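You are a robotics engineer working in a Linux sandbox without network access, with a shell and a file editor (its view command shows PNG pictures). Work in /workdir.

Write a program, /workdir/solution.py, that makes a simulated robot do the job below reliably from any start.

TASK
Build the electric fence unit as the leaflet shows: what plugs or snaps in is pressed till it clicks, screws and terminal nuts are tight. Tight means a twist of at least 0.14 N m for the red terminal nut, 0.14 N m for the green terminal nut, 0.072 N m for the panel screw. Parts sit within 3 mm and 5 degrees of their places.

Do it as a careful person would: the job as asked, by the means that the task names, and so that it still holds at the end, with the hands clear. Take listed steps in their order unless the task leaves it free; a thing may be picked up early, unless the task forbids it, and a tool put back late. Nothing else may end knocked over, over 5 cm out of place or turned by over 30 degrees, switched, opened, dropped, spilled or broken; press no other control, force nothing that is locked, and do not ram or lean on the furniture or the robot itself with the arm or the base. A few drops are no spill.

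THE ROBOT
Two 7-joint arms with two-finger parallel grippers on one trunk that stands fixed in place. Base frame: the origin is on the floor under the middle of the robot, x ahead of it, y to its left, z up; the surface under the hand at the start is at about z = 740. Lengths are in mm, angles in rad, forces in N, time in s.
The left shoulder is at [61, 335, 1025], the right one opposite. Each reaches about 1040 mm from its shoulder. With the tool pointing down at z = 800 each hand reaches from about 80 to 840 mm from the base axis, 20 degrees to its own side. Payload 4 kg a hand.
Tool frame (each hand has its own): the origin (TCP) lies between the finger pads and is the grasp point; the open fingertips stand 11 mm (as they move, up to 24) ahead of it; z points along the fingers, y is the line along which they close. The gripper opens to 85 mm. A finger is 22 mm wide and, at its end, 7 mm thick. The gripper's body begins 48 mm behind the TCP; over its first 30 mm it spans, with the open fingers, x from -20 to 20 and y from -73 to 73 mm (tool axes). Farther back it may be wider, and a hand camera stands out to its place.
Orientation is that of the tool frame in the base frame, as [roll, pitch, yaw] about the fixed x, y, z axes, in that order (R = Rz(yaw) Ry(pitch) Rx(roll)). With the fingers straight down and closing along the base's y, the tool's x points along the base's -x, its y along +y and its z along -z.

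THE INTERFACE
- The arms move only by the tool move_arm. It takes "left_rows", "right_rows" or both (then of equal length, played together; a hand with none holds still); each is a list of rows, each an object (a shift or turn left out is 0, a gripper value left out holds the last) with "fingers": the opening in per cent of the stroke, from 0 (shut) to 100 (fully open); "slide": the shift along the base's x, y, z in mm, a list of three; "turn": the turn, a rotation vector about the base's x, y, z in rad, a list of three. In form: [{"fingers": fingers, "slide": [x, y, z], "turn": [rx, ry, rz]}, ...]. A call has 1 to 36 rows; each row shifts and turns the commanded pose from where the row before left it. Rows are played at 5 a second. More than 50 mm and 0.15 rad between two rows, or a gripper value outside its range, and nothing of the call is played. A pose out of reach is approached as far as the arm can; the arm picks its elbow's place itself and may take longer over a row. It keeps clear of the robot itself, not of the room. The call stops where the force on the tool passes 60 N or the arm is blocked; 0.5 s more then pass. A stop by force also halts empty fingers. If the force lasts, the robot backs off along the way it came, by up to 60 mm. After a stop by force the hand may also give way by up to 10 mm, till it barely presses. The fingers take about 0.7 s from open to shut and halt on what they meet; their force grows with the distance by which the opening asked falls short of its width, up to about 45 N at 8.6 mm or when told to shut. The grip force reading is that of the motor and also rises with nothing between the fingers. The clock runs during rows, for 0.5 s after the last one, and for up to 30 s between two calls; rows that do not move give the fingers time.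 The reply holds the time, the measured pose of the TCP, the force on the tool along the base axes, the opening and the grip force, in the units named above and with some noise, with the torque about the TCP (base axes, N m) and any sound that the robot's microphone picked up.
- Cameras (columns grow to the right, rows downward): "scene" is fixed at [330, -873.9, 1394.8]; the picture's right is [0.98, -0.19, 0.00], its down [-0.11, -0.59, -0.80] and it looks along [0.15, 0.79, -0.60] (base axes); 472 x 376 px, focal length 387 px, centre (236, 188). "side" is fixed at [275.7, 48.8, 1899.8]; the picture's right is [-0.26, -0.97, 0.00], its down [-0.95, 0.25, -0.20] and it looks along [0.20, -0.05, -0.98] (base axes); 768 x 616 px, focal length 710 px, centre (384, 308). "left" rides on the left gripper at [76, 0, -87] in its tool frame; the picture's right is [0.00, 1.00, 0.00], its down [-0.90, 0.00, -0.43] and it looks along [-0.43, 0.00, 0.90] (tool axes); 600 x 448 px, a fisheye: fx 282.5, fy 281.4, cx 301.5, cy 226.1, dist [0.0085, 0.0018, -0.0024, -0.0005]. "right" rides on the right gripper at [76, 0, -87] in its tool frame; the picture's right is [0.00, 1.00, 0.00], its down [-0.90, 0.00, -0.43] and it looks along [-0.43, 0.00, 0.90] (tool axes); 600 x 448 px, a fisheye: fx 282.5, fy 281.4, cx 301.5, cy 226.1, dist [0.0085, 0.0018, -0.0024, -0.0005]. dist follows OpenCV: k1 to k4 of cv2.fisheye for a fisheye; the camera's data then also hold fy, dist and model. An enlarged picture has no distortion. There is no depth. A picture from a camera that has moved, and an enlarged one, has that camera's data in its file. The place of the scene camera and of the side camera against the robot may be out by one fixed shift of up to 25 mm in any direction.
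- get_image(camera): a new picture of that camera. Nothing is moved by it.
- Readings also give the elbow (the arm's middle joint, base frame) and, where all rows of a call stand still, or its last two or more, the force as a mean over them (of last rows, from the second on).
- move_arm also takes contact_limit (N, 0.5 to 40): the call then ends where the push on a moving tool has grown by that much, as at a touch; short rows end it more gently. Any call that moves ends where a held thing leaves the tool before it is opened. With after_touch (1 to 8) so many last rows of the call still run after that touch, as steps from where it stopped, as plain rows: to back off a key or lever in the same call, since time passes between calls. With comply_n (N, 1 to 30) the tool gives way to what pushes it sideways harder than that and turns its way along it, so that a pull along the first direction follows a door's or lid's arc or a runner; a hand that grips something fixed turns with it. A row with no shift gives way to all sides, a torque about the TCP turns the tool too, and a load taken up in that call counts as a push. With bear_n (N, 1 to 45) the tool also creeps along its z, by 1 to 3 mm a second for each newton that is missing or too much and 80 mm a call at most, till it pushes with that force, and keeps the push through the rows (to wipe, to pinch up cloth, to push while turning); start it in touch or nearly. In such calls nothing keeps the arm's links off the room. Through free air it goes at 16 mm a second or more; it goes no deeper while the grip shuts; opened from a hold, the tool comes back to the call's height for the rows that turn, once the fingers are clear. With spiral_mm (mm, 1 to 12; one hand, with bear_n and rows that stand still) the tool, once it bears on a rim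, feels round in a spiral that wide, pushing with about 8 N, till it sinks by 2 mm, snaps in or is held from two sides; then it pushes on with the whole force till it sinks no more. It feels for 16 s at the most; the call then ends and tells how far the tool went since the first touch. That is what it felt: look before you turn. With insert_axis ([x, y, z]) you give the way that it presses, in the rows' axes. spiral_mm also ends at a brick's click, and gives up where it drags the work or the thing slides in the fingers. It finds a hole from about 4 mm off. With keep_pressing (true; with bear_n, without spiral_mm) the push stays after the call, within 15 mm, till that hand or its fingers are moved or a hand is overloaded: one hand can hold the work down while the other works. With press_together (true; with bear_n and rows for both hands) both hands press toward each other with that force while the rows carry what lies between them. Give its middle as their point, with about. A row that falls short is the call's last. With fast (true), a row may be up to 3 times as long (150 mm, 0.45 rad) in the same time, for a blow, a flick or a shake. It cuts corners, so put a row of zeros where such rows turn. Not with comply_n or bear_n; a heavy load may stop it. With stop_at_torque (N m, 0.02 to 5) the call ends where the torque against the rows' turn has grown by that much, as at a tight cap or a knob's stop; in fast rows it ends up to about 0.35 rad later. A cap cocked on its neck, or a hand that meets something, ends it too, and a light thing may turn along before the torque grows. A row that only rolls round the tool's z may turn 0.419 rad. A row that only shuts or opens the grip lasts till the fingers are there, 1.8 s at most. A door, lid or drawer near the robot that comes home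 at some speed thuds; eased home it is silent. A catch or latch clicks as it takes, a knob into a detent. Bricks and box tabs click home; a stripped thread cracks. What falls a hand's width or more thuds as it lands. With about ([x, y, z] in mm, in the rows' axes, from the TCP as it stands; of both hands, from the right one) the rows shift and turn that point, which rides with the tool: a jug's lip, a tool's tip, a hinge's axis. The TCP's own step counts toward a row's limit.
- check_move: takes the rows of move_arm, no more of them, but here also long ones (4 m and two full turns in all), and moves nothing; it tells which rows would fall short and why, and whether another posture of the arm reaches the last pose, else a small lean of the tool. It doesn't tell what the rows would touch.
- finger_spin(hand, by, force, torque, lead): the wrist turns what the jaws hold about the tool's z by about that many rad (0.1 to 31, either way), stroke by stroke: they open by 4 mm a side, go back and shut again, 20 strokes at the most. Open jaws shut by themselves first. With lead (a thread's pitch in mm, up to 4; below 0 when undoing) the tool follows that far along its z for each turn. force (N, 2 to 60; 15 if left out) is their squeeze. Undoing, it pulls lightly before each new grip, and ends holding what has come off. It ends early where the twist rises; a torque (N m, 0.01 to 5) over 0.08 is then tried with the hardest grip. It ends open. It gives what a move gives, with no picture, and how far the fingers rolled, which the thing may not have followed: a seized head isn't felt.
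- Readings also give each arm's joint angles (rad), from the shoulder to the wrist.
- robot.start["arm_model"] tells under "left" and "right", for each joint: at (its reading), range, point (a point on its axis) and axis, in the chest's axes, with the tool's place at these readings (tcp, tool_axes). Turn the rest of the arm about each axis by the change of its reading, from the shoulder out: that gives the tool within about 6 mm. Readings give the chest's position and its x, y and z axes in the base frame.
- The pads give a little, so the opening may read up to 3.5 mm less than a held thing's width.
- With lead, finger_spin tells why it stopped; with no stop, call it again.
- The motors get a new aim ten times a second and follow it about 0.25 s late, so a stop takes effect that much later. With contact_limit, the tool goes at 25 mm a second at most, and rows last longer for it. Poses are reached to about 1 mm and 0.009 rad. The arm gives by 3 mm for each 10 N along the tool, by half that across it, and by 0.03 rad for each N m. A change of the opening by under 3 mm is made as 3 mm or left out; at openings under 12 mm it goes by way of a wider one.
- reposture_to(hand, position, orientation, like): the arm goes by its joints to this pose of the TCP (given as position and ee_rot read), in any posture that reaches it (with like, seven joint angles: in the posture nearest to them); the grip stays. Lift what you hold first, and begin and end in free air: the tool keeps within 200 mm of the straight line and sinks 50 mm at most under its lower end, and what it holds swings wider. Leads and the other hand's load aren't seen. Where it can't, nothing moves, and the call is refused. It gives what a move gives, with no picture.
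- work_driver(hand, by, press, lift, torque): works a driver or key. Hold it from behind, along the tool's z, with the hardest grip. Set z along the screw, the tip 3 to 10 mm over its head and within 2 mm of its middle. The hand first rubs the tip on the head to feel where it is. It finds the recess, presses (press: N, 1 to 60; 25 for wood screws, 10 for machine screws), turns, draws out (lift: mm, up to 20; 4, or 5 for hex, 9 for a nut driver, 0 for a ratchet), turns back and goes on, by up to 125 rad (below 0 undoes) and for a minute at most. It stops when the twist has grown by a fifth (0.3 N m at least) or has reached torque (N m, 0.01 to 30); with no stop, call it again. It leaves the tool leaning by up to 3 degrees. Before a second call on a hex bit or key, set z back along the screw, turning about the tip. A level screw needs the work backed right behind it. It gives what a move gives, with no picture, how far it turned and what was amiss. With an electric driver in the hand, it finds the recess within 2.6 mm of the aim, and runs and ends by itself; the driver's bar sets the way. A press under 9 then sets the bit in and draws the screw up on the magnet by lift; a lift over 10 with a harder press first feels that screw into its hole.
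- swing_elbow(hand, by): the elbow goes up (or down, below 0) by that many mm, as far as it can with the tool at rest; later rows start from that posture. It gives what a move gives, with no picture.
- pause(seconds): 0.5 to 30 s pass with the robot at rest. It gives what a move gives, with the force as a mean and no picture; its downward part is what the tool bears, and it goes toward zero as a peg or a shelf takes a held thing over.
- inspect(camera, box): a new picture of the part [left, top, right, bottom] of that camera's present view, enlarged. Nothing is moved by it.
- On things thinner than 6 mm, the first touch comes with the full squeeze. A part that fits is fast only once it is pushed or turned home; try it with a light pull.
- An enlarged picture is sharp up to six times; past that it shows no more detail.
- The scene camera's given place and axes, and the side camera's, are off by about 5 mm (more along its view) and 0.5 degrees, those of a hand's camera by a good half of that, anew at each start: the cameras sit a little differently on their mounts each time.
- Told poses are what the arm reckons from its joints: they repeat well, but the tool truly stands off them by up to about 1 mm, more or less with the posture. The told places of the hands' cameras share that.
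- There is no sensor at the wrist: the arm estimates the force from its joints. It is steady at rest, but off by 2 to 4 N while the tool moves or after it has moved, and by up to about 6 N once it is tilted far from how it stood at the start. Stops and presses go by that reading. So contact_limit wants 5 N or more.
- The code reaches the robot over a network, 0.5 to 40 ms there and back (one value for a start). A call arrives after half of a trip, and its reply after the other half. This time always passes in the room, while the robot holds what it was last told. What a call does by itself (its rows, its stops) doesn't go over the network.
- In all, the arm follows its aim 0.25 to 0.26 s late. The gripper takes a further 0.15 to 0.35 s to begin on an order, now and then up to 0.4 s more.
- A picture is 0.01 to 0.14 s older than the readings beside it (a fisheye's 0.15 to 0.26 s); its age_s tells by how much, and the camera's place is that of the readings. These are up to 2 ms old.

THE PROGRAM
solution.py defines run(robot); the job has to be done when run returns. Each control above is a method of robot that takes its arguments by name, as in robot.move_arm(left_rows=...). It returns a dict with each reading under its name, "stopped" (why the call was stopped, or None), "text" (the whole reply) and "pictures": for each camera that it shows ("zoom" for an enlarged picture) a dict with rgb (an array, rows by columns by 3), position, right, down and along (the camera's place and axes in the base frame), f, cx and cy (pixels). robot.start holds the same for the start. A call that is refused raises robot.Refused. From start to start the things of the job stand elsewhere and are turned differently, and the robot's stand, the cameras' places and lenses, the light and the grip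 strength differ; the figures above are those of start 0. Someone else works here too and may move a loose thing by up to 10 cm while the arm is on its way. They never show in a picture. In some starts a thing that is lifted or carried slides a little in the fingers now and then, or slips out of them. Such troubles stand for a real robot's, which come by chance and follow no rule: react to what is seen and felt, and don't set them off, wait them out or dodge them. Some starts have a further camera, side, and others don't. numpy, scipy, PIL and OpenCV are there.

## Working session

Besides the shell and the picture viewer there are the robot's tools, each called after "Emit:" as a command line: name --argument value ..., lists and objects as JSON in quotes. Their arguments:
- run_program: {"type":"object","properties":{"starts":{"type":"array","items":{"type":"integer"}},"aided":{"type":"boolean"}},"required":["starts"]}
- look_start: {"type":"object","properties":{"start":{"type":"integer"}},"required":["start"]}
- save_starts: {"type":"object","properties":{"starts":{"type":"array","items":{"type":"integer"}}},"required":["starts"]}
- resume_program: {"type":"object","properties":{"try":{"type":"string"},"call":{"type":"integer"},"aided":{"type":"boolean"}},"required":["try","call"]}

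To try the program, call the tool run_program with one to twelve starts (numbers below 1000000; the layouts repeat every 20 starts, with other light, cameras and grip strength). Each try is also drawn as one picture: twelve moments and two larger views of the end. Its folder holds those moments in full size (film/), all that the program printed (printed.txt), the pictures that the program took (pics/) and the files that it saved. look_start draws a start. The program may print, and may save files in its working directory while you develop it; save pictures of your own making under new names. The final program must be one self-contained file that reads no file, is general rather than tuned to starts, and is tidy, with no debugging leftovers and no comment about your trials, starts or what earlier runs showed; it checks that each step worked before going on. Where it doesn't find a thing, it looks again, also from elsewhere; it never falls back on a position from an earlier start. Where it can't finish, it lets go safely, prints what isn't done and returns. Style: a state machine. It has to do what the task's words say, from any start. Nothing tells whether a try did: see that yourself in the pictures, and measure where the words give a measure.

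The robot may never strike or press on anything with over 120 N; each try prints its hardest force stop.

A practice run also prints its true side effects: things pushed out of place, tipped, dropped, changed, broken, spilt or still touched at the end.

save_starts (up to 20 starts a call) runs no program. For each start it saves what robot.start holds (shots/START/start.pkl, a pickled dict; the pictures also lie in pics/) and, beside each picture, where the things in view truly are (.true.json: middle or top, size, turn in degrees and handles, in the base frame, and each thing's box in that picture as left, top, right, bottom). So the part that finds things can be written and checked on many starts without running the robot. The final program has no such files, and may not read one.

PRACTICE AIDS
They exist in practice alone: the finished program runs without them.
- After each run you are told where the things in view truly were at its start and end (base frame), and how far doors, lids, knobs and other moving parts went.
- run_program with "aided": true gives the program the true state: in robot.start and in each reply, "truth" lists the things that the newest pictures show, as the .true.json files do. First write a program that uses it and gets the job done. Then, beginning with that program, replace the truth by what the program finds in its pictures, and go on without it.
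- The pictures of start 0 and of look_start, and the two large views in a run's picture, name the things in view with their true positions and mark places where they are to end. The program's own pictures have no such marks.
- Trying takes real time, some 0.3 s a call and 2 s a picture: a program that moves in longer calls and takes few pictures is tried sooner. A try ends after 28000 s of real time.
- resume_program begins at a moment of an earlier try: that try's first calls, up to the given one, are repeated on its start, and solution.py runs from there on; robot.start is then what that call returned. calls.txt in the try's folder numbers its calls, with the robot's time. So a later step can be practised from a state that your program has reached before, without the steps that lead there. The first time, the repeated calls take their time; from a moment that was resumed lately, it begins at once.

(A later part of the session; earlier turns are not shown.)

```bash
cd /workdir; cat src/s40_arm.py
```

```text
# ----------------------------------------------------------------------------
# The arms
# ----------------------------------------------------------------------------

POINTING_DOWN = pose(turn=(0, math.pi, 0))
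WRIST_LENGTH = 309.5
UPPER_ARM, FOREARM = 420.6, 315.0
HIGHEST_ELBOW = (50.0, 417.6)
REACH = (262.0, 724.0)
STROKE = 85.0
CAMERA_PITCH = 0.445
NOMINAL_MOUNT = np.array([[0, -math.cos(CAMERA_PITCH), -math.sin(CAMERA_PITCH), 76.0],
                          [1, 0, 0, 0],
                          [0, -math.sin(CAMERA_PITCH), math.cos(CAMERA_PITCH), -87.5],
                          [0, 0, 0, 1]])
CLEAR_VIEW = (158, 4, 442, 288)


class Setback(Exception):
    """Something did not go as it should; the message says what."""


def tool_pose(position, yaw=0.0, lean=(0, 0, 0)):
    """The tool pointing down, turned by yaw (0: camera towards the robot), then leant."""
    return pose(position, lean) @ pose(turn=(0, 0, yaw)) @ POINTING_DOWN


def yaw_and_lean(T):
    """Inverse of tool_pose for the tool's orientation."""
    axis = np.array([T[1, 2], -T[0, 2], 0])
    lean = unit(axis) * math.atan2(np.linalg.norm(axis), -T[2, 2])
    return yaw_of(pose(turn=-lean) @ T @ POINTING_DOWN), lean


class Hand:
    """One arm with its gripper and camera: its last readings, and moves to absolute poses."""

    def __init__(self, robot, name):
        self.robot, self.name = robot, name
        self.side = 1 if name == "left" else -1
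        self.shoulder = np.array(robot.start["chest position"]) + robot.start["arm_model"][name]["point"][1]
        self.fisheye = Lens(robot.get_image(camera=name)["pictures"][name])
        self.mount = NOMINAL_MOUNT
        self.table_rgb = TABLE_RGB
        self.clicks = 0
        self.tangled = False
        self.read(robot.start)

    def read(self, reply):
        self.reply = reply
        self.pose = pose(reply[self.name + "_position"], Rotation.from_euler("xyz", reply[self.name + "_ee_rot"]).as_rotvec())
        self.force = np.array(reply[self.name + "_force"], float)
        self.opening = float(reply[self.name + "_grip_width"])
        self.elbow = np.array(reply[self.name + "_elbow"], float)
        joints = reply[self.name + "_joint angles"]
        self.tangled |= np.abs(joints[:5:2]).max() > 2.3 or "at its end" in reply.get("text", "")
        forearm = self.position - WRIST_LENGTH * self.pose[:3, 2] - self.elbow
        wound = math.atan2(forearm[1], forearm[0]) + self.side * (math.pi - joints[6])
        self.yaw = wound + wrap(yaw_and_lean(self.pose)[0] - wound)
        self.clicks += any(word in str(reply.get("heard")) for word in ("snap", "click"))
        #D trace(self, reply)
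        return reply

    @property
    def position(self):
        return self.pose[:3, 3].copy()

    def stretch(self, T):
        """Distance from the shoulder to the wrist when the tool is at T. It counts for less where the
        upper arm would stand nearly upright, as the shoulder's joints wind up there."""
        x, y, z = T[:3, 3] - WRIST_LENGTH * T[:3, 2] - self.shoulder
        room = math.dist((math.hypot(x, y), z), HIGHEST_ELBOW) - FOREARM
        return min(math.hypot(x, y, z), REACH[0] + 4 * room)

    def bearing(self, position):
        return math.atan2(position[1] - self.shoulder[1], position[0] - self.shoulder[0])

    def twist(self, T):
        """How far the last joint is from the middle of its range when the tool is at T."""
        return wrap(yaw_and_lean(T)[0] - self.bearing(T[:3, 3] - WRIST_LENGTH * T[:3, 2]) - math.pi)

    def winding(self, T):
        """T's yaw, counted so that the wrist stays within its range."""
        return self.bearing(T[:3, 3] - WRIST_LENGTH * T[:3, 2]) + self.side * math.pi + self.twist(T)

    def can_take(self, T):
        """Whether the arm, with its elbow up, can hold the tool at T."""
        wrist = T[:3, 3] - WRIST_LENGTH * T[:3, 2] - self.shoulder
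        length = np.linalg.norm(wrist)
        if not REACH[0] - 1 < self.stretch(T) < REACH[1] + 1:
            return False
        slope = math.asin(wrist[2] / length) - math.acos((FOREARM ** 2 + length ** 2 - UPPER_ARM ** 2) / (2 * FOREARM * length))
        forearm = math.cos(slope) * unit(wrist * (1, 1, 0)) + math.sin(slope) * UP
        return forearm @ T[:3, 2] > math.cos(1.9) and abs(self.twist(T)) < 2.85

    def within_reach(self, T, pivot=None, reach=REACH):
        """T, leant about a pivot (or its TCP) as far as it takes to bring the wrist within reach."""
        limit = np.clip(self.stretch(T), *reach)
        way = np.sign(self.stretch(T) - limit)
        if way == 0:
            return T
        pivot = T[:3, 3] if pivot is None else pivot
        axis = way * np.cross(unit((pivot - self.shoulder) * (1, 1, 0)), UP)
        low, high = 0.0, 1.0
        for _ in range(11):
            middle = (low + high) / 2
            beyond = way * (self.stretch(turned_about(T, pivot, middle * axis)) - limit) > 0
            low, high = (middle, high) if beyond else (low, middle)
        return turned_about(T, pivot, high * axis)

    def path(self, start, goal, start_yaw=None, goal_yaw=None, step=45.0):
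        """Poses along a straight line, with the yaw and the lean changing evenly; the shortest turn by default."""
        (yaw0, lean0), (yaw1, lean1) = yaw_and_lean(start), yaw_and_lean(goal)
        yaw0, yaw1 = (yaw0, yaw0 + wrap(yaw1 - yaw0)) if start_yaw is None else (start_yaw, goal_yaw)
        shift = goal[:3, 3] - start[:3, 3]
        stretches = (*REACH, self.stretch(start), self.stretch(goal))
        reach = (min(stretches) - 0.5, max(stretches) + 0.5)
        count = max(1, math.ceil(max(np.linalg.norm(shift) / step, abs(yaw1 - yaw0) / 0.135, np.linalg.norm(lean1 - lean0) / 0.135)))
        while True:
            poses = [self.within_reach(tool_pose(start[:3, 3] + s * shift, yaw0 + s * (yaw1 - yaw0), lean0 + s * (lean1 - lean0)),
                                       reach=reach) for s in np.arange(1, count + 1) / count]
            if max(np.linalg.norm(turn_between(a, b)) for a, b in zip([start] + poses, poses)) < 0.147:
                return poses
            count += 1 + count // 6

    def rows(self, poses):
        chain = [self.pose, *poses]
        return [{"slide": (b - a)[:3, 3].tolist(), "turn": turn_between(a, b).tolist()} for a, b in zip(chain, chain[1:])]

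    def can_follow(self, poses):
        some = poses[::-1][::len(poses) // 36 + 1][::-1]
        return "fall short" not in self.robot.check_move(**{self.name + "_rows": self.rows(some)})["text"]

    def play(self, poses, opening=None, rest=0, **options):
        """Plays one row for each pose, then `rest` still rows. True where nothing cut them short."""
        rows = self.rows(poses) + [{"slide": [0, 0, 0]} for _ in range(rest)]
        if opening is not None:
            rows[0]["fingers"] = float(np.clip(100 * opening / STROKE, 0, 100))
        for first in range(0, len(rows), 36):
            reply = self.read(self.robot.move_arm(**{self.name + "_rows": rows[first:first + 36]}, **options))
            if reply["stopped"] or "out of reach" in reply["text"]:
                return False
        return True

    def go(self, poses, opening=None, **options):
        """Plays poses that must all be reached."""
        if not self.play(poses, opening, **options):
            raise Setback(f"the {self.name} hand was stopped: {self.reply['stopped'] or 'out of reach'}")

    def column(self, T, start, end, step):
        """Poses straight over T, from one height of the TCP (left out) to another."""
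        heights = np.linspace(start, end, math.ceil(abs(end - start) / step) + 1)[1:]
        reach = (min(REACH[0], self.stretch(T)) - 3, max(REACH[1], self.stretch(T)) + 3)
        return [self.within_reach(shifted(T, (z - T[2, 3]) * UP), reach=reach) for z in heights]

    def rise(self, by, step=20.0):
        self.go(self.column(self.pose, self.position[2], self.position[2] + by, step))

    def back_off(self, by):
        """Rises as far as it can, and makes room with the elbow where a joint is at its end."""
        top = self.position[2] + by
        for _ in range(3):
            if self.position[2] > top - 2 or self.play(self.column(self.pose, self.position[2], top, 12)):
                return
            self.raise_elbow()

    def descend(self, goal, slow=0.0, limit=9.0):
        """Goes straight down to a pose, gently over the last `slow` mm. False where it touches something first."""
        top = self.position[2]
        near = min(goal[2, 3] + slow, top)
        poses = self.column(goal, top, near, 5.0) + self.column(goal, near, goal[2, 3], 1.5)
        return top < goal[2, 3] + 0.5 or self.play(poses, contact_limit=limit)

    def fly(self, goal, relief, opening=None, load=None):
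        """Goes to a pose, or as near over it as is clear of the things on the table; first up, if need be.
        `load` are points of what the hand holds, in the tool's frame."""
        if self.tangled:
            self.unwind()
        widths = {round(self.opening), round(self.opening if opening is None else opening)}
        points = np.vstack([gripper_points(width)[0][::2] for width in widths] + ([] if load is None else [load]))

        def raised(T, level):
            return self.within_reach(shifted(T, max(level - T[2, 3], 0) * UP))

        def across(start, level, step):
            end = raised(goal, level)
            return self.path(start, end, self.yaw, self.winding(end), step)

        level = min(self.position[2], goal[2, 3])
        while level < TABLE + 400:
            start = raised(self.pose, level)
            lack = 10 + max(relief.over(carry(T, points), 12) for T in [start, *across(start, level, 15)])
            if lack <= 0:
                break
            level += max(lack, 5)
        if level > self.position[2] + 1:
            self.rise(level - self.position[2], 30 if load is None else 18)
        self.go(across(self.pose, level, 45 if load is None else 30), opening, rest=2)

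    def unwind(self):
        """Goes up into free air, and there into a posture in which each joint has room."""
        height = TABLE + 350
        self.back_off(height - self.position[2])
        if self.position[2] > TABLE + 250:
            self.read(self.robot.reposture_to(hand=self.name, position=[480, self.shoulder[1], height],
                                              orientation=[math.pi, 0, 0], like=[0, 0.25, 0, 1.45, 0, 1.45, 0]))
        self.tangled = False

    def press(self, force, **options):
        """Pushes straight down with this force."""
        self.play([], rest=6, bear_n=force, insert_axis=[0, 0, -1], **options)

    def spin(self, **options):
        return self.read(self.robot.finger_spin(hand=self.name, **options))

    def raise_elbow(self):
        self.read(self.robot.swing_elbow(hand=self.name, by=300))

    def trim(self, goal):
        """Brings the tool exactly over a pose nearby. The arm leaves out tiny steps, so it goes by a detour."""
        goal = self.within_reach(shifted(goal, max(self.position[2] - goal[2, 3], 0) * UP), reach=(REACH[0] - 3, REACH[1] + 3))
        for _ in range(3):
            miss, turn = goal[:3, 3] - self.position, np.linalg.norm(turn_between(self.pose, goal))
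            if np.linalg.norm(miss[:2]) < 0.7 and abs(miss[2]) < 1.5 and turn < 0.3 * DEG:
                return
            detour = turned_about(goal, goal[:3, 3], UP * (1.2 * DEG if turn > 0.15 * DEG else 0))
            self.go(self.path(self.pose, shifted(detour, (0, 1.5, 3)), step=15) + [goal], rest=2)

    def grip(self, opening):
        self.play([], opening, rest=1)
        return self.opening

    def look(self, points=None, blockers=(), box=None):
        """A picture; enlarged to a box, or to just hold `points`, if given. The arm must be at rest."""
        if points is not None:
            uv = self.fisheye.project(carry(inverse(self.pose @ self.mount), points))
            low, high = (np.clip(bound, 40, self.fisheye.size - 40) for bound in (uv.min(0), uv.max(0)))
            half = np.maximum((high - low) / 2, 40)
            box = (*np.maximum((low + high) / 2 - half, 0), *np.minimum((low + high) / 2 + half, self.fisheye.size))
        if box is None:
            picture = self.robot.get_image(camera=self.name)["pictures"][self.name]
        else:
            picture = self.robot.inspect(camera=self.name, box=[int(v) for v in box])["pictures"]["zoom"]
        axes = np.stack([picture["right"], picture["down"], picture["along"]], 1)
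        tool = pose(self.position, Rotation.from_matrix(axes @ NOMINAL_MOUNT[:3, :3].T).as_rotvec())
        table_rgb = table_colour(np.asarray(picture["rgb"]))
        self.table_rgb = self.table_rgb if table_rgb is None else table_rgb
        fingers = (gripper_model(round(self.opening), False), tool)
        return View(picture, tool @ self.mount, [*blockers, fingers], self.table_rgb, tool)

    def look_at(self, model, T, border, blockers=()):
        """An enlarged picture of a model at a pose, with a border round it."""
        corners = itertools.product(*zip(model.low - (border, border, 0), model.high + (border, border, 0)))
        return self.look(carry(T, list(corners)), blockers)

    def viewpoint(self, target, distance, twist=0.0, lean=(0, 0, 0), aside=0.16):
        """The tool's pose from which the camera has `target` in the middle of its clear view."""
        T = tool_pose((0, 0, 0), self.bearing(target) + math.pi + twist, lean)
        sight = carry(T, NOMINAL_MOUNT[:3, 3] + distance * unit((-aside, 0, 1)))
        return self.within_reach(shifted(T, target - sight), np.asarray(target, float), (REACH[0] + 20, REACH[1] - 10))
```

```bash
cd /workdir; cat src/s50_find.py src/s60_bench.py
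```

```text
# ----------------------------------------------------------------------------
# Finding things in pictures
# ----------------------------------------------------------------------------

def render(view, model, T, samples=22):
    """A grid of pixel places round a model, and the solid that each one shows (-1 for none)."""
    uv = view.project(carry(T, model.corners))
    step = (uv.max(0) - uv.min(0)).max() / samples
    grid = np.stack(np.meshgrid(*(np.arange(a - 3.5 * step, b + 4 * step, step) for a, b in zip(uv.min(0), uv.max(0)))), -1)
    back = inverse(T)
    depth, solid = model.cast(carry(back, view.eye), view.ray(grid.reshape(-1, 2)) @ back[:3, :3].T)
    return grid, np.where(np.isfinite(depth), solid, -1).reshape(grid.shape[:2])


def agreement(view, model, grid, solid):
    """0 to 1: how far a rendered model has its colours in the picture, with bare ground round it."""
    matches, weights = [], []
    colours = np.array([s.colour for s in model.solids] + ["any"])[solid]
    for colour in set(colours.ravel()) - {"any"}:
        matches.append(view.has_colour(colour, grid[colours == colour]).mean())
        weights.append(math.sqrt((colours == colour).sum()))
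    inside = (solid >= 0).astype(np.uint8)
    ring = grid[cv2.dilate(inside, np.ones((7, 7))) > cv2.dilate(inside, np.ones((3, 3)))]
    alike = np.any([view.has_colour(colour, ring) for colour in set(colours.ravel()) - {"any"}], 0)
    apart = np.where(view.has_colour("ground", ring), 1, 0.5 * ~alike).mean()
    return np.average(matches, weights=weights) * (0.2 + 0.8 * apart) if matches else 0.0


def clear_views(views, model, T, most=3):
    """The views that show the model best: unhidden, near and from above."""
    corners = carry(T, model.corners[::max(len(model.corners) // 24, 1)])
    centre = carry(T, model.middle)
    rated = [(view.open_to(corners).mean(), view) for view in views]
    best = max([share for share, _ in rated] + [0.5])
    shown = [view for share, view in rated if share >= best - 0.15]
    return sorted(shown, key=lambda view: view.mm_per_pixel(centre) / unit(view.eye - centre)[2])[:most]


def examine(views, kind, T, slack=4.0):
    """Fits a part that lies about at T. Gives its pose and a score from 0 to 1."""
    views = clear_views(views, kind.model, T)
    if not views:
        return T, 0.0
    spin = 0.2 if len(kind.yaws(T, 1)) > 1 else 0
    tilt = 0.004 if lean_of(T) < 0.03 or len(views) < 2 else 0.02
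    T = search_pose(views, kind.model, T, (slack, slack, 0, spin))
    T, share = fit_pose(views, kind.model, T, (3, 3, 0.7, tilt, tilt, spin), 1.0)
    colour = np.mean([agreement(view, kind.model, *render(view, kind.model, T)) for view in views])
    return T, colour * math.sqrt(share)


def blobs(view, mask):
    """The middle and the pixels of each separate patch of a mask that lies wholly in the view."""
    mask = cv2.morphologyEx(mask.astype(np.uint8), cv2.MORPH_OPEN, np.ones((3, 3)))
    mask = cv2.morphologyEx(mask, cv2.MORPH_CLOSE, np.ones((3, 3)))
    count, labels, stats, middles = cv2.connectedComponentsWithStats(mask)
    for k in range(1, count):
        x, y, width, height, area = stats[k]
        if area >= 20 and view.lens.shows(np.array([(x, y), (x + width, y + height)]), 1).all():
            yield middles[k], np.argwhere(labels[y:y + height, x:x + width] == k)[:, ::-1] + (x, y)


def leads(view, kinds):
    """(kind, middle) for the patches that have about a kind's size and colours: of what is not ground,
    of what is neither ground nor white, and of what has the kind's own colours."""
    things = [*blobs(view, ~view.mask("ground")), *blobs(view, ~view.mask("ground", "white"))]
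    for kind in kinds:
        small, medium, large = np.sort(kind.size)
        coloured = view.mask(*kind.colours)
        for middle, pixels in [*things, *blobs(view, coloured)]:
            area = len(pixels) * view.mm_per_pixel(view.on_level(middle, TABLE + 15)) ** 2
            if 0.3 * small * medium < area < 2.4 * medium * large and coloured[view.index(pixels)].mean() > 0.5:
                yield kind, middle


def guess_poses(view, kind, middle, rest):
    """(score, pose) for each turn of a part that rests in a given way, as it would explain a blob; the best first."""
    guesses = []
    for yaw in kind.yaws(rest, math.pi / 8):
        T = flat_pose(0, 0, 0, yaw) @ rest
        centre = carry(T, kind.model.middle)
        T = shifted(T, view.on_level(middle, centre[2]) - centre)
        grid, solid = render(view, kind.model, T, 14)
        off = middle - grid[solid >= 0].mean(0)
        guesses.append((agreement(view, kind.model, grid + off, solid),
                        shifted(T, view.on_level(middle + off, centre[2]) - view.on_level(middle, centre[2]))))
    return sorted(guesses, key=lambda guess: -guess[0])


def settle(views, kind, T):
    """Tries all the ways in which a part that is about at T may rest. Gives the pose that accounts for
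    the most edges, and its score."""
    grid, solid = render(views[0], kind.model, T)
    best = (0.0, T, 0.0)
    for rest in kind.rests:
        for _, guess in guess_poses(views[0], kind, grid[solid >= 0].mean(0), rest)[:4]:
            found, score = examine(views, kind, guess, 6.0)
            edges = sum(Outline(view, kind.model, found).expected for view in views)
            hovering = abs(carry(found, kind.model.corners)[:, 2].min() - carry(rest, kind.model.corners)[:, 2].min())
            worth = score * edges ** 0.25 * math.exp(-max(hovering - 1.5, 0) / 5)
            #D note('    rest', round(lean_of(rest) / DEG), 'score', round(score, 2), 'edges', edges, 'z', round(hovering, 1), 'worth', round(worth, 2))
            best = max(best, (worth, found, score), key=lambda fit: fit[0])
    return best[1:]


def sightings(views, kinds, fallen):
    """(score, kind, pose) for all that looks like one of the kinds, standing, or also fallen over."""
    found, tried = [], []
    steepest_first = sorted(((view, *lead) for view in views for lead in leads(view, kinds)), key=lambda lead: lead[0].ray(lead[2])[2])
    for view, kind, middle in steepest_first:
        place = view.on_level(middle, TABLE + 15)
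        earlier = [(seen, at, score) for other, seen, at, score in tried if other is kind and np.linalg.norm(at - place) < 20]
        if len(earlier) >= 5 or any(score > 0.65 or (seen is view and np.linalg.norm(at - place) < 1.5) for seen, at, score in earlier):
            continue
        score, T = max((guess_poses(view, kind, middle, rest)[0] for rest in kind.rests[:None if fallen else 1]),
                       key=lambda guess: guess[0])
        if score > 0.4:
            T, score = examine(views, kind, T)
            found.append((score, kind, T))
        tried.append((kind, view, place, score))
    return found


def white_rectangles(views, size, z, most=4):
    """Poses, on the table, of the places that look like a white rectangle of this size at height z."""
    cell = 4.0
    points = np.stack(np.meshgrid(np.arange(100, 1100, cell), np.arange(-800, 800, cell), [z], indexing="ij"), -1)[:, :, 0]
    white, seen = np.zeros((2, *points.shape[:2]), np.float32)
    for view in views:
        shown = view.open_to(points.reshape(-1, 3)).reshape(seen.shape)
        white[shown] += view.has_colour("metal", view.project(points[shown])) - 0.5
        seen += shown
    white /= np.maximum(seen, 1)
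    a, b = np.meshgrid(*[np.arange(-45, 46) * cell] * 2, indexing="ij")
    yaws = np.arange(0, math.pi, math.pi / 24)
    response = []
    for yaw in yaws:
        out = np.maximum(np.abs(a * math.cos(yaw) + b * math.sin(yaw)) - size[0] / 2,
                         np.abs(b * math.cos(yaw) - a * math.sin(yaw)) - size[1] / 2)
        inner, outer = out < 0, (out >= 0) & (out < 24)
        response.append(cv2.filter2D(white, -1, inner / inner.sum() - outer / outer.sum()))
    response = np.array(response)
    for _ in range(most):
        k, i, j = np.unravel_index(response.argmax(), response.shape)
        yield flat_pose(*points[i, j, :2], TABLE, yaws[k])
        response[:, max(i - 15, 0):i + 15, max(j - 15, 0):j + 15] = -1


def find_white_box(views, model, size, z):
    """The pose of the housing or the panel, and the share of its edges that shows there."""
    best = (None, 0.0)
    for guess in white_rectangles(views, size, TABLE + z):
        for T in (guess, guess @ flat_pose(0, 0, 0, math.pi)):
            chosen = clear_views(views, model, T)
            if chosen:
                T = search_pose(chosen, model, T, (20, 20, 0, 0.15))
                best = max(best, fit_pose(chosen, model, T, (4, 4, 4, 0.01, 0.01, 0.02), 3.0), key=lambda fit: fit[1])
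    return best


def calibrate(views, housing):
    """The housing's pose and the camera's mount that make one hand's views of the housing agree,
    and by how many mm the views still differ."""
    rim, mount = pose((0, 0, RIM)), NOMINAL_MOUNT
    for span in ((14, 14, 12, 0.05), (3, 3, 3, 0.01)):
        seen = []
        for view in views:
            view.camera = view.tool @ mount
            T = search_pose([view], HOUSING.model, housing, span)
            T, _ = fit_pose([view], HOUSING.model, T, (5, 5, 5, 0.02, 0.02, 0.02))
            seen.append(inverse(view.camera) @ T @ rim)

        def unpack(x):
            return flat_pose(x[0], x[1], TABLE + x[2], x[3]), NOMINAL_MOUNT @ pose(x[4:7], x[7:])

        def misses(x):
            T, mount = unpack(x)
            found = [view.tool @ mount @ one for view, one in zip(views, seen)]
            apart = [np.r_[(F - T @ rim)[:3, 3] / 0.4, turn_between(T, F) / 0.002] for F in found]
            return np.r_[np.ravel(apart), x[2] / 0.5, x[4:] / (2, 2, 4, 0.004, 0.004, 0.004)]

        fit = least_squares(misses, np.r_[housing[:2, 3], 0, yaw_of(housing), np.zeros(6)], loss="soft_l1", f_scale=2)
        housing, mount = unpack(fit.x)
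    return housing, mount, 0.4 * np.abs(fit.fun[:-7].reshape(-1, 6)[:, :3]).max()


def blade_evidence(view, T):
    """How much better a relay's blade fits a view's edges at pose T than a quarter turn from it."""
    view = view.behind([(RELAY_BODY, T)])
    totals = []
    for turn in (0, math.pi / 2):
        outline = Outline(view, RELAY_BLADE, T @ flat_pose(0, 0, 0, turn), 2.0, 0.5)
        places = outline.uv[:, None] + np.linspace(-0.4, 0.4, 5)[:, None] / outline.scale * outline.normals[:, None]
        contrast = view.contrast(places, outline.normals[:, None], 1.0).max(1)
        totals.append((contrast / (contrast + 10) - 0.3).sum() * 2 * outline.scale)
    return totals[0] - totals[1]


def fit_in_hand(view, kind, T):
    """The pose of a held part that is thought to be at T, and the share of its edges that shows there. Between
    the pads it can slide and swivel. One camera tells little of how far off a small part is, so that is weighed
    against where it was gripped, and where its weight would have drawn it."""
    model, pads = kind.model, view.tool[:3, [2, 0, 1]]
    fits = [fit_pose([view], model, search_pose([view], model, T, span, pads), (2, 2, 1, 0.02, 0.015, swivel), axes=pads)
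            for span, swivel in (((1.5, 3, 1.5, 0), 0.02), ((10, 7, 0, 0.2), 0.05))]
    found, share = fits[int(fits[1][1] > fits[0][1] + 0.07)]
    middle = carry(found, model.middle)
    blur = 0.2 * np.linalg.norm(middle - view.eye) / np.sort(kind.size)[1]
    farther = np.linspace(-8, 8, 161)[:, None] * unit(middle - view.eye)
    slide = middle + farther - carry(T, model.middle)
    aside, down = np.linalg.norm(slide[:, :2], axis=1), slide[:, 2]
    doubt = ((farther ** 2).sum(1) / blur ** 2 + np.minimum((aside / 0.9) ** 2, 7 + (aside / 4) ** 2)
             + np.minimum((down / 0.6) ** 2, 5 + (down / 5) ** 2))
    #D note('  in hand', slide[doubt.argmin()], 'raw', round(slide[80, 2], 1), turn_between(T, found) / DEG, round(fits[0][1], 2), round(fits[1][1], 2))
    return shifted(found, farther[doubt.argmin()]), share
# ----------------------------------------------------------------------------
# What stands where on the table
# ----------------------------------------------------------------------------

MAP_CORNER = np.array([0.0, -1000.0])
MAP_SHAPE = (1200, 2000)
CELL = 4
CELLS = MAP_CORNER + CELL * (np.moveaxis(np.indices((MAP_SHAPE[0] // CELL, MAP_SHAPE[1] // CELL)), 0, -1) + 0.5)


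def fill_hull(image, places, value):
    """Fills the convex hull of some (column, row) places."""
    corners = np.round(8 * np.clip(places, -4000, 4000)).astype(np.int32)
    cv2.fillConvexPoly(image, cv2.convexHull(corners), value, shift=3)


def read_view(view, placed):
    """For each pixel: down to which height over the table its line of sight is known to be free (255: none),
    and whether it shows something unknown."""
    ground = view.mask("ground")
    free, known = np.where(ground, 0, 255).astype(np.uint8), np.zeros(ground.shape, np.uint8)
    for model, T in placed + view.blockers:
        for solid in model.solids:
            corners = carry(T, solid.corners)
            if view.lens.shows(view.project(corners), -300).any():
                shape = np.zeros_like(known)
                fill_hull(shape, view.project(corners), 1)
                known |= shape
                shown = (shape > 0) if solid.colour == "any" else (shape > 0) & (view.mask(solid.colour) | ground)
                free[shown] = np.maximum(free[shown] % 255, int(np.clip(corners[:, 2].max() - TABLE, 0, 254)))
    return cv2.dilate(free, np.ones((3, 3))), (cv2.dilate(known, np.ones((7, 7))) == 0) & ~ground


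def scan_ground(views, placed):
    """For each cell: whether it is on the green table, and how high something unknown may stand on it.
    An unknown thing is what shows in the pictures, is none of the placed things, and that no view sees past."""
    readings = [(view, *read_view(view, placed)) for view in views]

    def votes(cells, z):
        points = np.column_stack([CELLS[cells], np.full(cells.sum(), z)])
        counts = np.zeros((len(points), 3), int)
        for view, free, strange in readings:
            uv = view.project(points)
            at = view.index(uv)
            counts += np.stack([view.has_colour("table", uv), free[at] < z - TABLE, strange[at]], 1) & view.lens.shows(uv)[:, None]
        maps = np.zeros((3, *cells.shape), int)
        maps[:, cells] = counts.T
        return maps

    green = (votes(np.ones(CELLS.shape[:2], bool), TABLE)[0] >= 2).astype(np.uint8)
    table = np.zeros_like(green)
    fill_hull(table, np.argwhere(cv2.morphologyEx(green, cv2.MORPH_OPEN, np.ones((5, 5))))[:, ::-1], 1)
    heights = np.full(table.shape, TABLE, np.float32)
    cells = cv2.dilate(cv2.erode(table, np.ones((7, 7))), np.ones((1, 101))) > 0
    for z in (4, 10, 16, 22, 28, 36, 46, 58, 70, 85, 100, 115):
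        _, past, strange = votes(cells, TABLE + z)
        filled = (past == 0) & (strange >= 2)
        heights[filled] = TABLE + (1.1 * z + 4 if z < 115 else 300)
        if z >= 22:
            cells = cv2.dilate(filled.astype(np.uint8), np.ones((3, 3))) > 0
    return table, np.minimum(heights, TABLE + standing_limit(heights > TABLE))


def standing_limit(footprints):
    """How high things with these footprints can stand: by their thickness, and leaning back from their fronts."""
    solid = ndimage.binary_fill_holes(ndimage.binary_closing(footprints, np.ones((3, 3))) | footprints)
    labels, count = ndimage.label(solid)
    thickness = np.r_[0, ndimage.maximum(ndimage.distance_transform_edt(solid), labels, np.arange(1, count + 1))]
    rows = np.arange(len(solid))[:, None]
    from_front = rows - np.maximum.accumulate(np.where(solid, 0, rows), 0)
    return np.minimum(20 + 2.5 * CELL * thickness[labels], 32 + 2 * CELL * from_front).astype(np.float32)


class Relief:
    """The height of all that stands on the table, for each square millimetre, in tenths of a millimetre."""

    def __init__(self, placed, unknown):
        heights = np.full(MAP_SHAPE, 10 * TABLE, np.int16)
        pieces = [carry(T, solid.corners) for model, T in placed for solid in model.solids]
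        for corners in sorted(pieces, key=lambda corners: corners[:, 2].max()):
            fill_hull(heights, (corners[:, :2] - MAP_CORNER)[:, ::-1], round(10 * corners[:, 2].max()))
        self.widened = {0: np.maximum(heights, (10 * unknown).astype(np.int16).repeat(CELL, 0).repeat(CELL, 1))}

    def over(self, points, margin):
        """How far the things within `margin` of some points stand over them, at the most."""
        if margin not in self.widened:
            disc = cv2.getStructuringElement(cv2.MORPH_ELLIPSE, (2 * margin + 1,) * 2)
            self.widened[margin] = cv2.dilate(self.widened[0], disc)
        i, j = np.clip(np.round(points[:, :2] - MAP_CORNER), 0, np.subtract(MAP_SHAPE, 1)).astype(int).T
        return float((self.widened[margin][i, j] / 10 - points[:, 2]).max())


class Part:
    """A part that lies loose. It is not `sure` while it may have fallen over unseen."""

    def __init__(self, kind, T, sure):
        self.kind, self.pose, self.sure = kind, T, sure

    @property
    def middle(self):
        return carry(self.pose, self.kind.model.middle)

    @property
    def fallen(self):
        return lean_of(self.pose) > 0.5


class Bench:
    """The housing, the parts that are fitted (in its frame), the loose parts and all the rest."""

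    def __init__(self):
        self.housing = None
        self.fitted = [(HOUSING, np.eye(4))]
        self.loose = []
        self.false_leads = []
        self.rack = None
        self.table = np.zeros(CELLS.shape[:2], np.uint8)
        self.unknown = np.full(CELLS.shape[:2], TABLE, np.float32)
        self.clutter = np.zeros(CELLS.shape[:2], bool)

    def seat_of(self, kind):
        return next(T for other, T in self.fitted if other is kind)

    def pose_of(self, kind):
        return self.housing @ self.seat_of(kind)

    def unit(self):
        """(model, pose) for the housing and all that is fitted to it."""
        return [] if self.housing is None else [(kind.model, self.housing @ T) for kind, T in self.fitted]

    def placed(self, without=None):
        """(model, pose) for all the known things."""
        loose = [(part.kind.model, part.pose) for part in self.loose if part is not without]
        return self.unit() + loose + ([] if self.rack is None else [(RACK, self.rack)])

    def around(self, part):
        """The known things that may hide a part."""
        return [(model, T) for model, T in self.placed(part) if model.gap(carry(inverse(T), [part.middle]))[0] < 100]

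    def relief(self, without=None, caution=1.0):
        """The relief without one loose part. The heights of the unknown things are upper bounds;
        for the low ones among them, `caution` is the share of that bound to reckon with."""
        labels, _ = ndimage.label(self.unknown > TABLE)
        tall = np.isin(labels, labels[self.unknown > TABLE + 130])
        return Relief(self.placed(without), TABLE + (self.unknown - TABLE) * np.where(tall, 1, caution))

    def doubt(self, kind, T):
        """What speaks against a sighting: something else has stood there from the start, or it has proved false before."""
        middle = carry(T, kind.model.middle)
        i, j = np.clip((middle[:2] - MAP_CORNER) // CELL, 0, np.subtract(self.clutter.shape, 1)).astype(int)
        in_vain = sum(other.kind is kind and np.linalg.norm(other.middle - middle) < 12 for other in self.false_leads)
        return 0.2 * self.clutter[i, j] + 0.08 * in_vain

    def find_parts(self, views, wanted, fallen):
        """Adds the missing parts that show in the views. `wanted` lists a kind for each part that is yet to be fitted."""
        def missing(kind):
            return wanted.count(kind) > sum(part.kind is kind for part in self.loose)

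        views = [view.behind(self.unit()) for view in views]
        if missing(PANEL):
            T, share = find_white_box(views, PANEL.model, (178, 248), PANEL_TOP)
            if share > 0.4:
                self.loose.append(Part(PANEL, T, True))
        views = [view.behind([(PANEL.model, part.pose) for part in self.loose if part.kind is PANEL]) for view in views]
        kinds = [kind for kind in dict.fromkeys(wanted) if missing(kind) and kind is not PANEL]
        found = [(score - self.doubt(kind, T), Part(kind, T, not fallen)) for score, kind, T in sightings(views, kinds, fallen)]
        for score, part in sorted(found, key=lambda one: -one[0]):
            taken = any(model.gap(carry(inverse(T), [part.middle]))[0] < 2.5 for model, T in self.placed())
            #D note('sighting', part.kind.name, part.middle, round(lean_of(part.pose) / DEG), round(score, 2), 'doubt', self.doubt(part.kind, part.pose), 'taken' if taken else '') if fallen else None
            if score > 0.3 and missing(part.kind) and not taken:
                self.loose.append(part)
                #D note('stock', part.kind.name, part.pose[:3, 3], round(yaw_of(part.pose) / DEG), round(lean_of(part.pose) / DEG), round(score, 2))
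        if self.rack is None:
            self.rack = next((shifted(part.pose, -RACK_SLOT * UP) for part in self.loose if part.kind is YELLOW_FUSE and not part.fallen), None)

    def take_stock(self, views, wide_views, wanted):
        """Notes all that a survey's views show. Once the table has been surveyed, parts may also have fallen over."""
        for part in list(self.loose):
            if part.kind is PANEL or examine([view.behind(self.unit()) for view in views], part.kind, part.pose)[1] < 0.3:
                self.loose.remove(part)
        again = self.table.any()
        self.find_parts(views, wanted, again)
        self.table, self.unknown = scan_ground(views + wide_views, self.placed())
        self.clutter = self.clutter if again else self.unknown > TABLE

    def free_spots(self, relief, radius):
        """(place, room) for places on the green table that have more room round them than `radius`."""
        clear = (relief.widened[0][::CELL, ::CELL] <= 10 * (TABLE + 1)) & (self.table > 0)
        room = CELL * cv2.distanceTransform(clear.astype(np.uint8), cv2.DIST_L2, 3)[::5, ::5]
        return list(zip(CELLS[::5, ::5][room > radius], room[room > radius]))
```

```bash
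cd /workdir; cat src/s70_plan.py
```

```text
# ----------------------------------------------------------------------------
# Choosing a hand and a grasp
# ----------------------------------------------------------------------------

TOP_PITCHES = (0, 6, -6, 12, -12, 20, -20, 30, -30, 40, -40)
SIDE_PITCHES = (180, *(sign * pitch for pitch in (35, 45, 55, 70, 90, 125, 135, 145) for sign in (1, -1)))
OPEN_TO_TAKE = 8.0
OPEN_TO_LEAVE = 5.0
STOPOVER_COST = 15.0
# Room beside the hand, room under it, and what it costs to have no more than that.
MARGINS = ((6, 3.0, 0.0), (3, 2.0, 1.5), (1, 1.0, 5.0))


def clearance_cost(relief, T, opening):
    """The cost of how near the hand, at pose T, comes to the things beside it; None where it hits them."""
    points, behind = gripper_points(opening)
    points = carry(T, points)
    for beside, under, cost in MARGINS:
        if relief.over(points - np.where(behind, under, 0.4)[:, None] * UP, beside) <= 0:
            return cost
    return None


class Grasp:
    """The tool's pose in a part's frame, the width between the pads, and how much of that may be lost
    as the part turns between them."""

    def __init__(self, tool, width, give, cost):
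        self.tool, self.width, self.give, self.cost = tool, width, give, cost

    def fits(self, opening):
        return -4 - self.give < opening - self.width < 2.5


def vary_grip(kind, grip, pitches, offsets, cost, give=0.0):
    """The grasps that a grip allows at which nothing but the pads touches the part."""
    flips = (0, math.pi) if kind.symmetry == 1 else (0,)
    for (rank, depth), pitch, offset, flip in itertools.product(enumerate(grip.depths), pitches, offsets, flips):
        tool = (flat_pose(*grip.point, grip.heading - math.pi / 2 + flip) @ pose(turn=(0, pitch * DEG, 0))
                @ POINTING_DOWN @ pose((offset, 0, depth - tip_length(grip.width))))
        gaps = [kind.model.gap(carry(tool, gripper_points(grip.width + more)[0])).min() for more in (3, OPEN_TO_TAKE)]
        if gaps[0] > 0.8 and gaps[1] > 1.5:
            yield Grasp(tool, grip.width, give, cost + 0.8 * rank + (offset / 5.5) ** 2)


@functools.lru_cache(None)
def top_grasps(kind, thorough=False):
    """The usual grasps from above; or many more, for a part that stands in a tight place."""
    pitches, offsets = (range(-54, 55, 3), (0, 5, -5, 9, -9)) if thorough else (TOP_PITCHES, (0, 6, -6))
    return [grasp for choice, grip in enumerate(kind.grips) for grasp in vary_grip(kind, grip, pitches, offsets, 0.5 * choice + thorough)]


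@functools.lru_cache(None)
def skew_grasps(kind):
    """Grasps from above, across a part's corners: good enough to lift it out of a tight place."""
    grip, grasps = kind.grips[0], []
    upper = kind.model.corners[kind.model.corners[:, 2] > grip.point[2] - grip.depths[0]]
    for heading in np.delete(np.arange(12), [0, 6]) * math.pi / 12 if kind.symmetry == 2 else ():
        width = round(np.ptp(upper[:, :2] @ (math.cos(heading), math.sin(heading))), 1)
        if width + OPEN_TO_TAKE < STROKE:
            skewed = Grip(heading, width, grip.point[2], (grip.depths[0], 0.5, -1))
            grasps += vary_grip(kind, skewed, range(-45, 46, 3), (0, 8, -8), 3, max(width - min(grip.width for grip in kind.grips), 1))
    return grasps


@functools.lru_cache(None)
def side_grasps(kind):
    """Grasps at the waist, across the way in which the part has fallen, by which it can be tipped up again.
    A thin part lies so low that slanting fingers reach it only with their corners."""
    depths, offsets, pitches = (7, 4, 2), (0, 4, -4, 7, -7), SIDE_PITCHES
    if kind.size.min() < 8:
        depths, offsets, pitches = (4, 1.4), (0, 9.6, -9.6), (*SIDE_PITCHES, 25, -25)
    grips = [Grip(heading + math.pi / 2, round(kind.size[int(heading == X)], 1), kind.waist, depths) for heading in kind.headings]
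    return [grasp for grip in grips for grasp in vary_grip(kind, grip, pitches, offsets, 1)]


class Plan:
    """Which hand takes a part by which grasp, from which pose of it to which, for which step."""

    def __init__(self, hand, grasp, start, goal, step, cost):
        self.hand, self.grasp, self.start, self.goal, self.step, self.cost = hand, grasp, start, goal, step, cost

    def route(self):
        """The tool's way, roughly, from where it is now."""
        hand, poses = self.hand, []
        last, yaw = hand.pose, hand.yaw
        for T in (self.start @ self.grasp.tool, self.goal @ self.grasp.tool):
            above = hand.within_reach(shifted(T, 100 * UP))
            poses += hand.path(last, above, yaw, hand.winding(above))[::-1][::4][::-1] + [T, above]
            last, yaw = above, hand.winding(above)
        return poses


def plans_between(starts, goals, step=None):
    """The plans that join two sets of holds, the best first."""
    plans = [Plan(*key, start, goals[key][1], step, key[1].cost + cost + goals[key][0])
             for key, (cost, start) in starts.items() if key in goals]
    return sorted(plans, key=lambda plan: plan.cost)


def cost_between(starts, goals):
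    return min((key[1].cost + cost + goals[key][0] for key, (cost, _) in starts.items() if key in goals), default=math.inf)


class Planner:
    """Finds the ways to bring a loose part to its seat."""

    def __init__(self, hands, bench, part, caution, thorough):
        self.hands, self.bench, self.part, self.kind = hands, bench, part, part.kind
        self.relief = bench.relief(part, caution)
        usual = top_grasps(part.kind) + (side_grasps(part.kind) if part.fallen else [])
        self.grasps = top_grasps(part.kind, True) + skew_grasps(part.kind) if thorough and not part.fallen else usual
        self.takes = self.holds(part.pose)
        self.grasps = list(dict.fromkeys([*usual, *(grasp for _, grasp in self.takes)]))

    def holds(self, T, opening=OPEN_TO_TAKE, lift=20.0, steepest=66.0):
        """The ways to hold the part at pose T and to raise it straight by `lift`: for each (hand, grasp)
        the cost and the pose, of those that are the same for this part, to take it by."""
        found = {}
        for grasp, turn in itertools.product(self.grasps, self.kind.turns):
            tool = T @ turn @ grasp.tool
            lean = math.acos(np.clip(-tool[2, 2], -1, 1)) / DEG
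            if abs(tool[2, 1]) > 0.1 or lean > steepest:
                continue
            hands = [hand for hand in self.hands if hand.can_take(tool) and hand.can_take(shifted(tool, lift * UP))]
            cost = clearance_cost(self.relief, tool, grasp.width + opening) if hands else None
            for hand in hands if cost is not None else ():
                strain = cost + lean / 14 * (1 + (lean / 50) ** 2) + 0.08 * hand.twist(tool) ** 2 + (hand.stretch(tool) / REACH[1]) ** 8
                if strain < found.get((hand, grasp), (math.inf,))[0]:
                    found[hand, grasp] = (strain, T @ turn)
        return found

    def seat_holds(self, step):
        """The ways to hold the part where it is let go over its seat."""
        found = {}
        for rank, height in enumerate(step.let_go):
            T = shifted(self.bench.pose_of(step.parent) @ step.seat, height * UP)
            for key, (cost, goal) in self.holds(T, 0 if step.narrow else OPEN_TO_LEAVE, step.hover - height + 5, step.steepest).items():
                if not key[1].give and cost + 2.5 * rank < found.get(key, (math.inf,))[0]:
                    found[key] = (cost + 2.5 * rank, goal)
        return found

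    def table_steps(self, crews, rests, most=6):
        """For some free places of the table that both crews of hands reach well, the best first:
        steps that set the part down there, resting and turned in various ways."""
        def awkwardness(spot, room):
            T = tool_pose((*spot, TABLE + 40))
            return max(min(abs(hand.stretch(T) - 480) for hand in crew) for crew in crews) - 3 * self.part.fallen * min(room, 90)

        model, tried = self.kind.model, []
        poses = [flat_pose(0, 0, 0, yaw) @ rest for rest in rests for yaw in self.kind.yaws(rest, math.pi / 4)]
        poses = [shifted(T, carry(T, model.middle) * (-1, -1, 0)) for T in poses]
        outline = model.edge_points(6.0)
        spots = self.bench.free_spots(self.relief, self.kind.size[:2].min() / 2 + 25)
        for spot, _ in sorted(spots, key=lambda spot: awkwardness(*spot)):
            if len(tried) < most and all(np.linalg.norm(spot - other) > 60 for other in tried):
                seats = [shifted(T, (*spot, 0)) for T in poses]
                steps = [Step(self.kind, None, seat, 0, 25) for seat in seats if self.relief.over(carry(seat, outline), 12) <= 1]
                if steps:
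                    tried.append(spot)
                    yield steps

    def stopovers(self, seats):
        """Plans to free places of the table from which the part can go on to its seat, if need be by being
        tipped further up there. A part that has fallen may be laid on its side, too."""
        rests = [flat_pose(0, 0, TABLE)]
        if self.part.fallen:
            lying = [rest for rest in self.kind.rests if abs(lean_of(rest) - math.pi / 2) < 0.3]
            rests = lying if self.kind.rests[0][2, 3] > TABLE else rests + lying
        for steps in self.table_steps([{hand for hand, _ in holds} for holds in (self.takes, seats)], rests):
            there = {step: self.holds(step.seat) for step in steps}
            to_go = {step: cost_between(there[step], seats) for step in steps}
            for _ in range(2):
                to_go = {step: min(to_go[step], *(STOPOVER_COST + cost_between(there[step], there[other]) + to_go[other] for other in steps))
                         for step in steps}
            plans = [plan for step in steps if to_go[step] < math.inf for plan in plans_between(self.takes, there[step], step)[:2]]
            yield from sorted(plans, key=lambda plan: plan.cost + to_go[plan.step])[:4]

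    def tumbles(self):
        """Plans that set a part that lies awkwardly down askew, so that it falls on its side."""
        rests = [shifted(tipped(self.kind.model, heading, 2.15), 8 * UP) for heading in self.kind.headings]
        for steps in self.table_steps([{hand for hand, _ in self.takes}], rests, 2):
            plans = [plan for step in steps for plan in plans_between(self.takes, self.holds(step.seat), step)]
            yield from sorted(plans, key=lambda plan: plan.cost)[:4]

    def plans(self, step, dislike):
        """The plans for a step, the best first: to the seat at one go, then by way of a stopover."""
        seats = self.seat_holds(step)
        direct = plans_between(self.takes, seats, step)
        #D note('  holds', len(self.takes), len(seats), len(direct))
        yield from sorted(direct, key=lambda plan: plan.cost + dislike(plan))[:8]
        if self.takes and seats:
            yield from self.stopovers(seats)
            if self.part.fallen:
                yield from self.tumbles()


def slant_viewpoints(hands, relief, target, slant):
    """(hand, pose) pairs, the best first, from which a camera has a clear view of a point at about this slant."""
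    found = []
    for distance, hand, twist in itertools.product((220, 280, 340), hands, np.arange(-7, 8) * 0.37):
        azimuth = hand.bearing(target) + twist
        T = hand.viewpoint(target, distance, twist, (1.12 - slant) * np.array([-math.sin(azimuth), math.cos(azimuth), 0]), 0.42)
        way = unit(carry(T, hand.mount[:3, 3]) - target)
        if abs(math.asin(way[2]) - slant) < 0.36 * slant and hand.can_take(T):
            sight = target + way * np.arange(15, distance, 3)[:, None]
            if relief.over(sight, 6) < 0 and relief.over(carry(T, gripper_points(STROKE)[0]), 12) < -10:
                found.append((distance / 100 + abs(abs(twist) - 1.7) + hands.index(hand) * 3, hand, T))
    return [(hand, T) for _, hand, T in sorted(found, key=lambda option: option[0])]


def pushing_poses(hands, relief, point):
    """(hand, pose) pairs, the best first, at which the shut fingertips lie on a point and are clear of all else."""
    found = []
    for hand, twist in itertools.product(hands, np.arange(-10, 11) * 0.26):
        T = tool_pose(point + tip_length(0) * UP, hand.bearing(point) + math.pi + twist)
        T = hand.within_reach(T, point, (REACH[0], REACH[1] - 15))
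        cost = clearance_cost(relief, shifted(T, 2 * UP), 0)
        if cost is not None and hand.can_take(T):
            found.append((cost + 20 * np.linalg.norm(yaw_and_lean(T)[1]) + 0.1 * twist ** 2 + hands.index(hand), hand, T))
    return [(hand, T) for _, hand, T in sorted(found, key=lambda option: option[0])]
```

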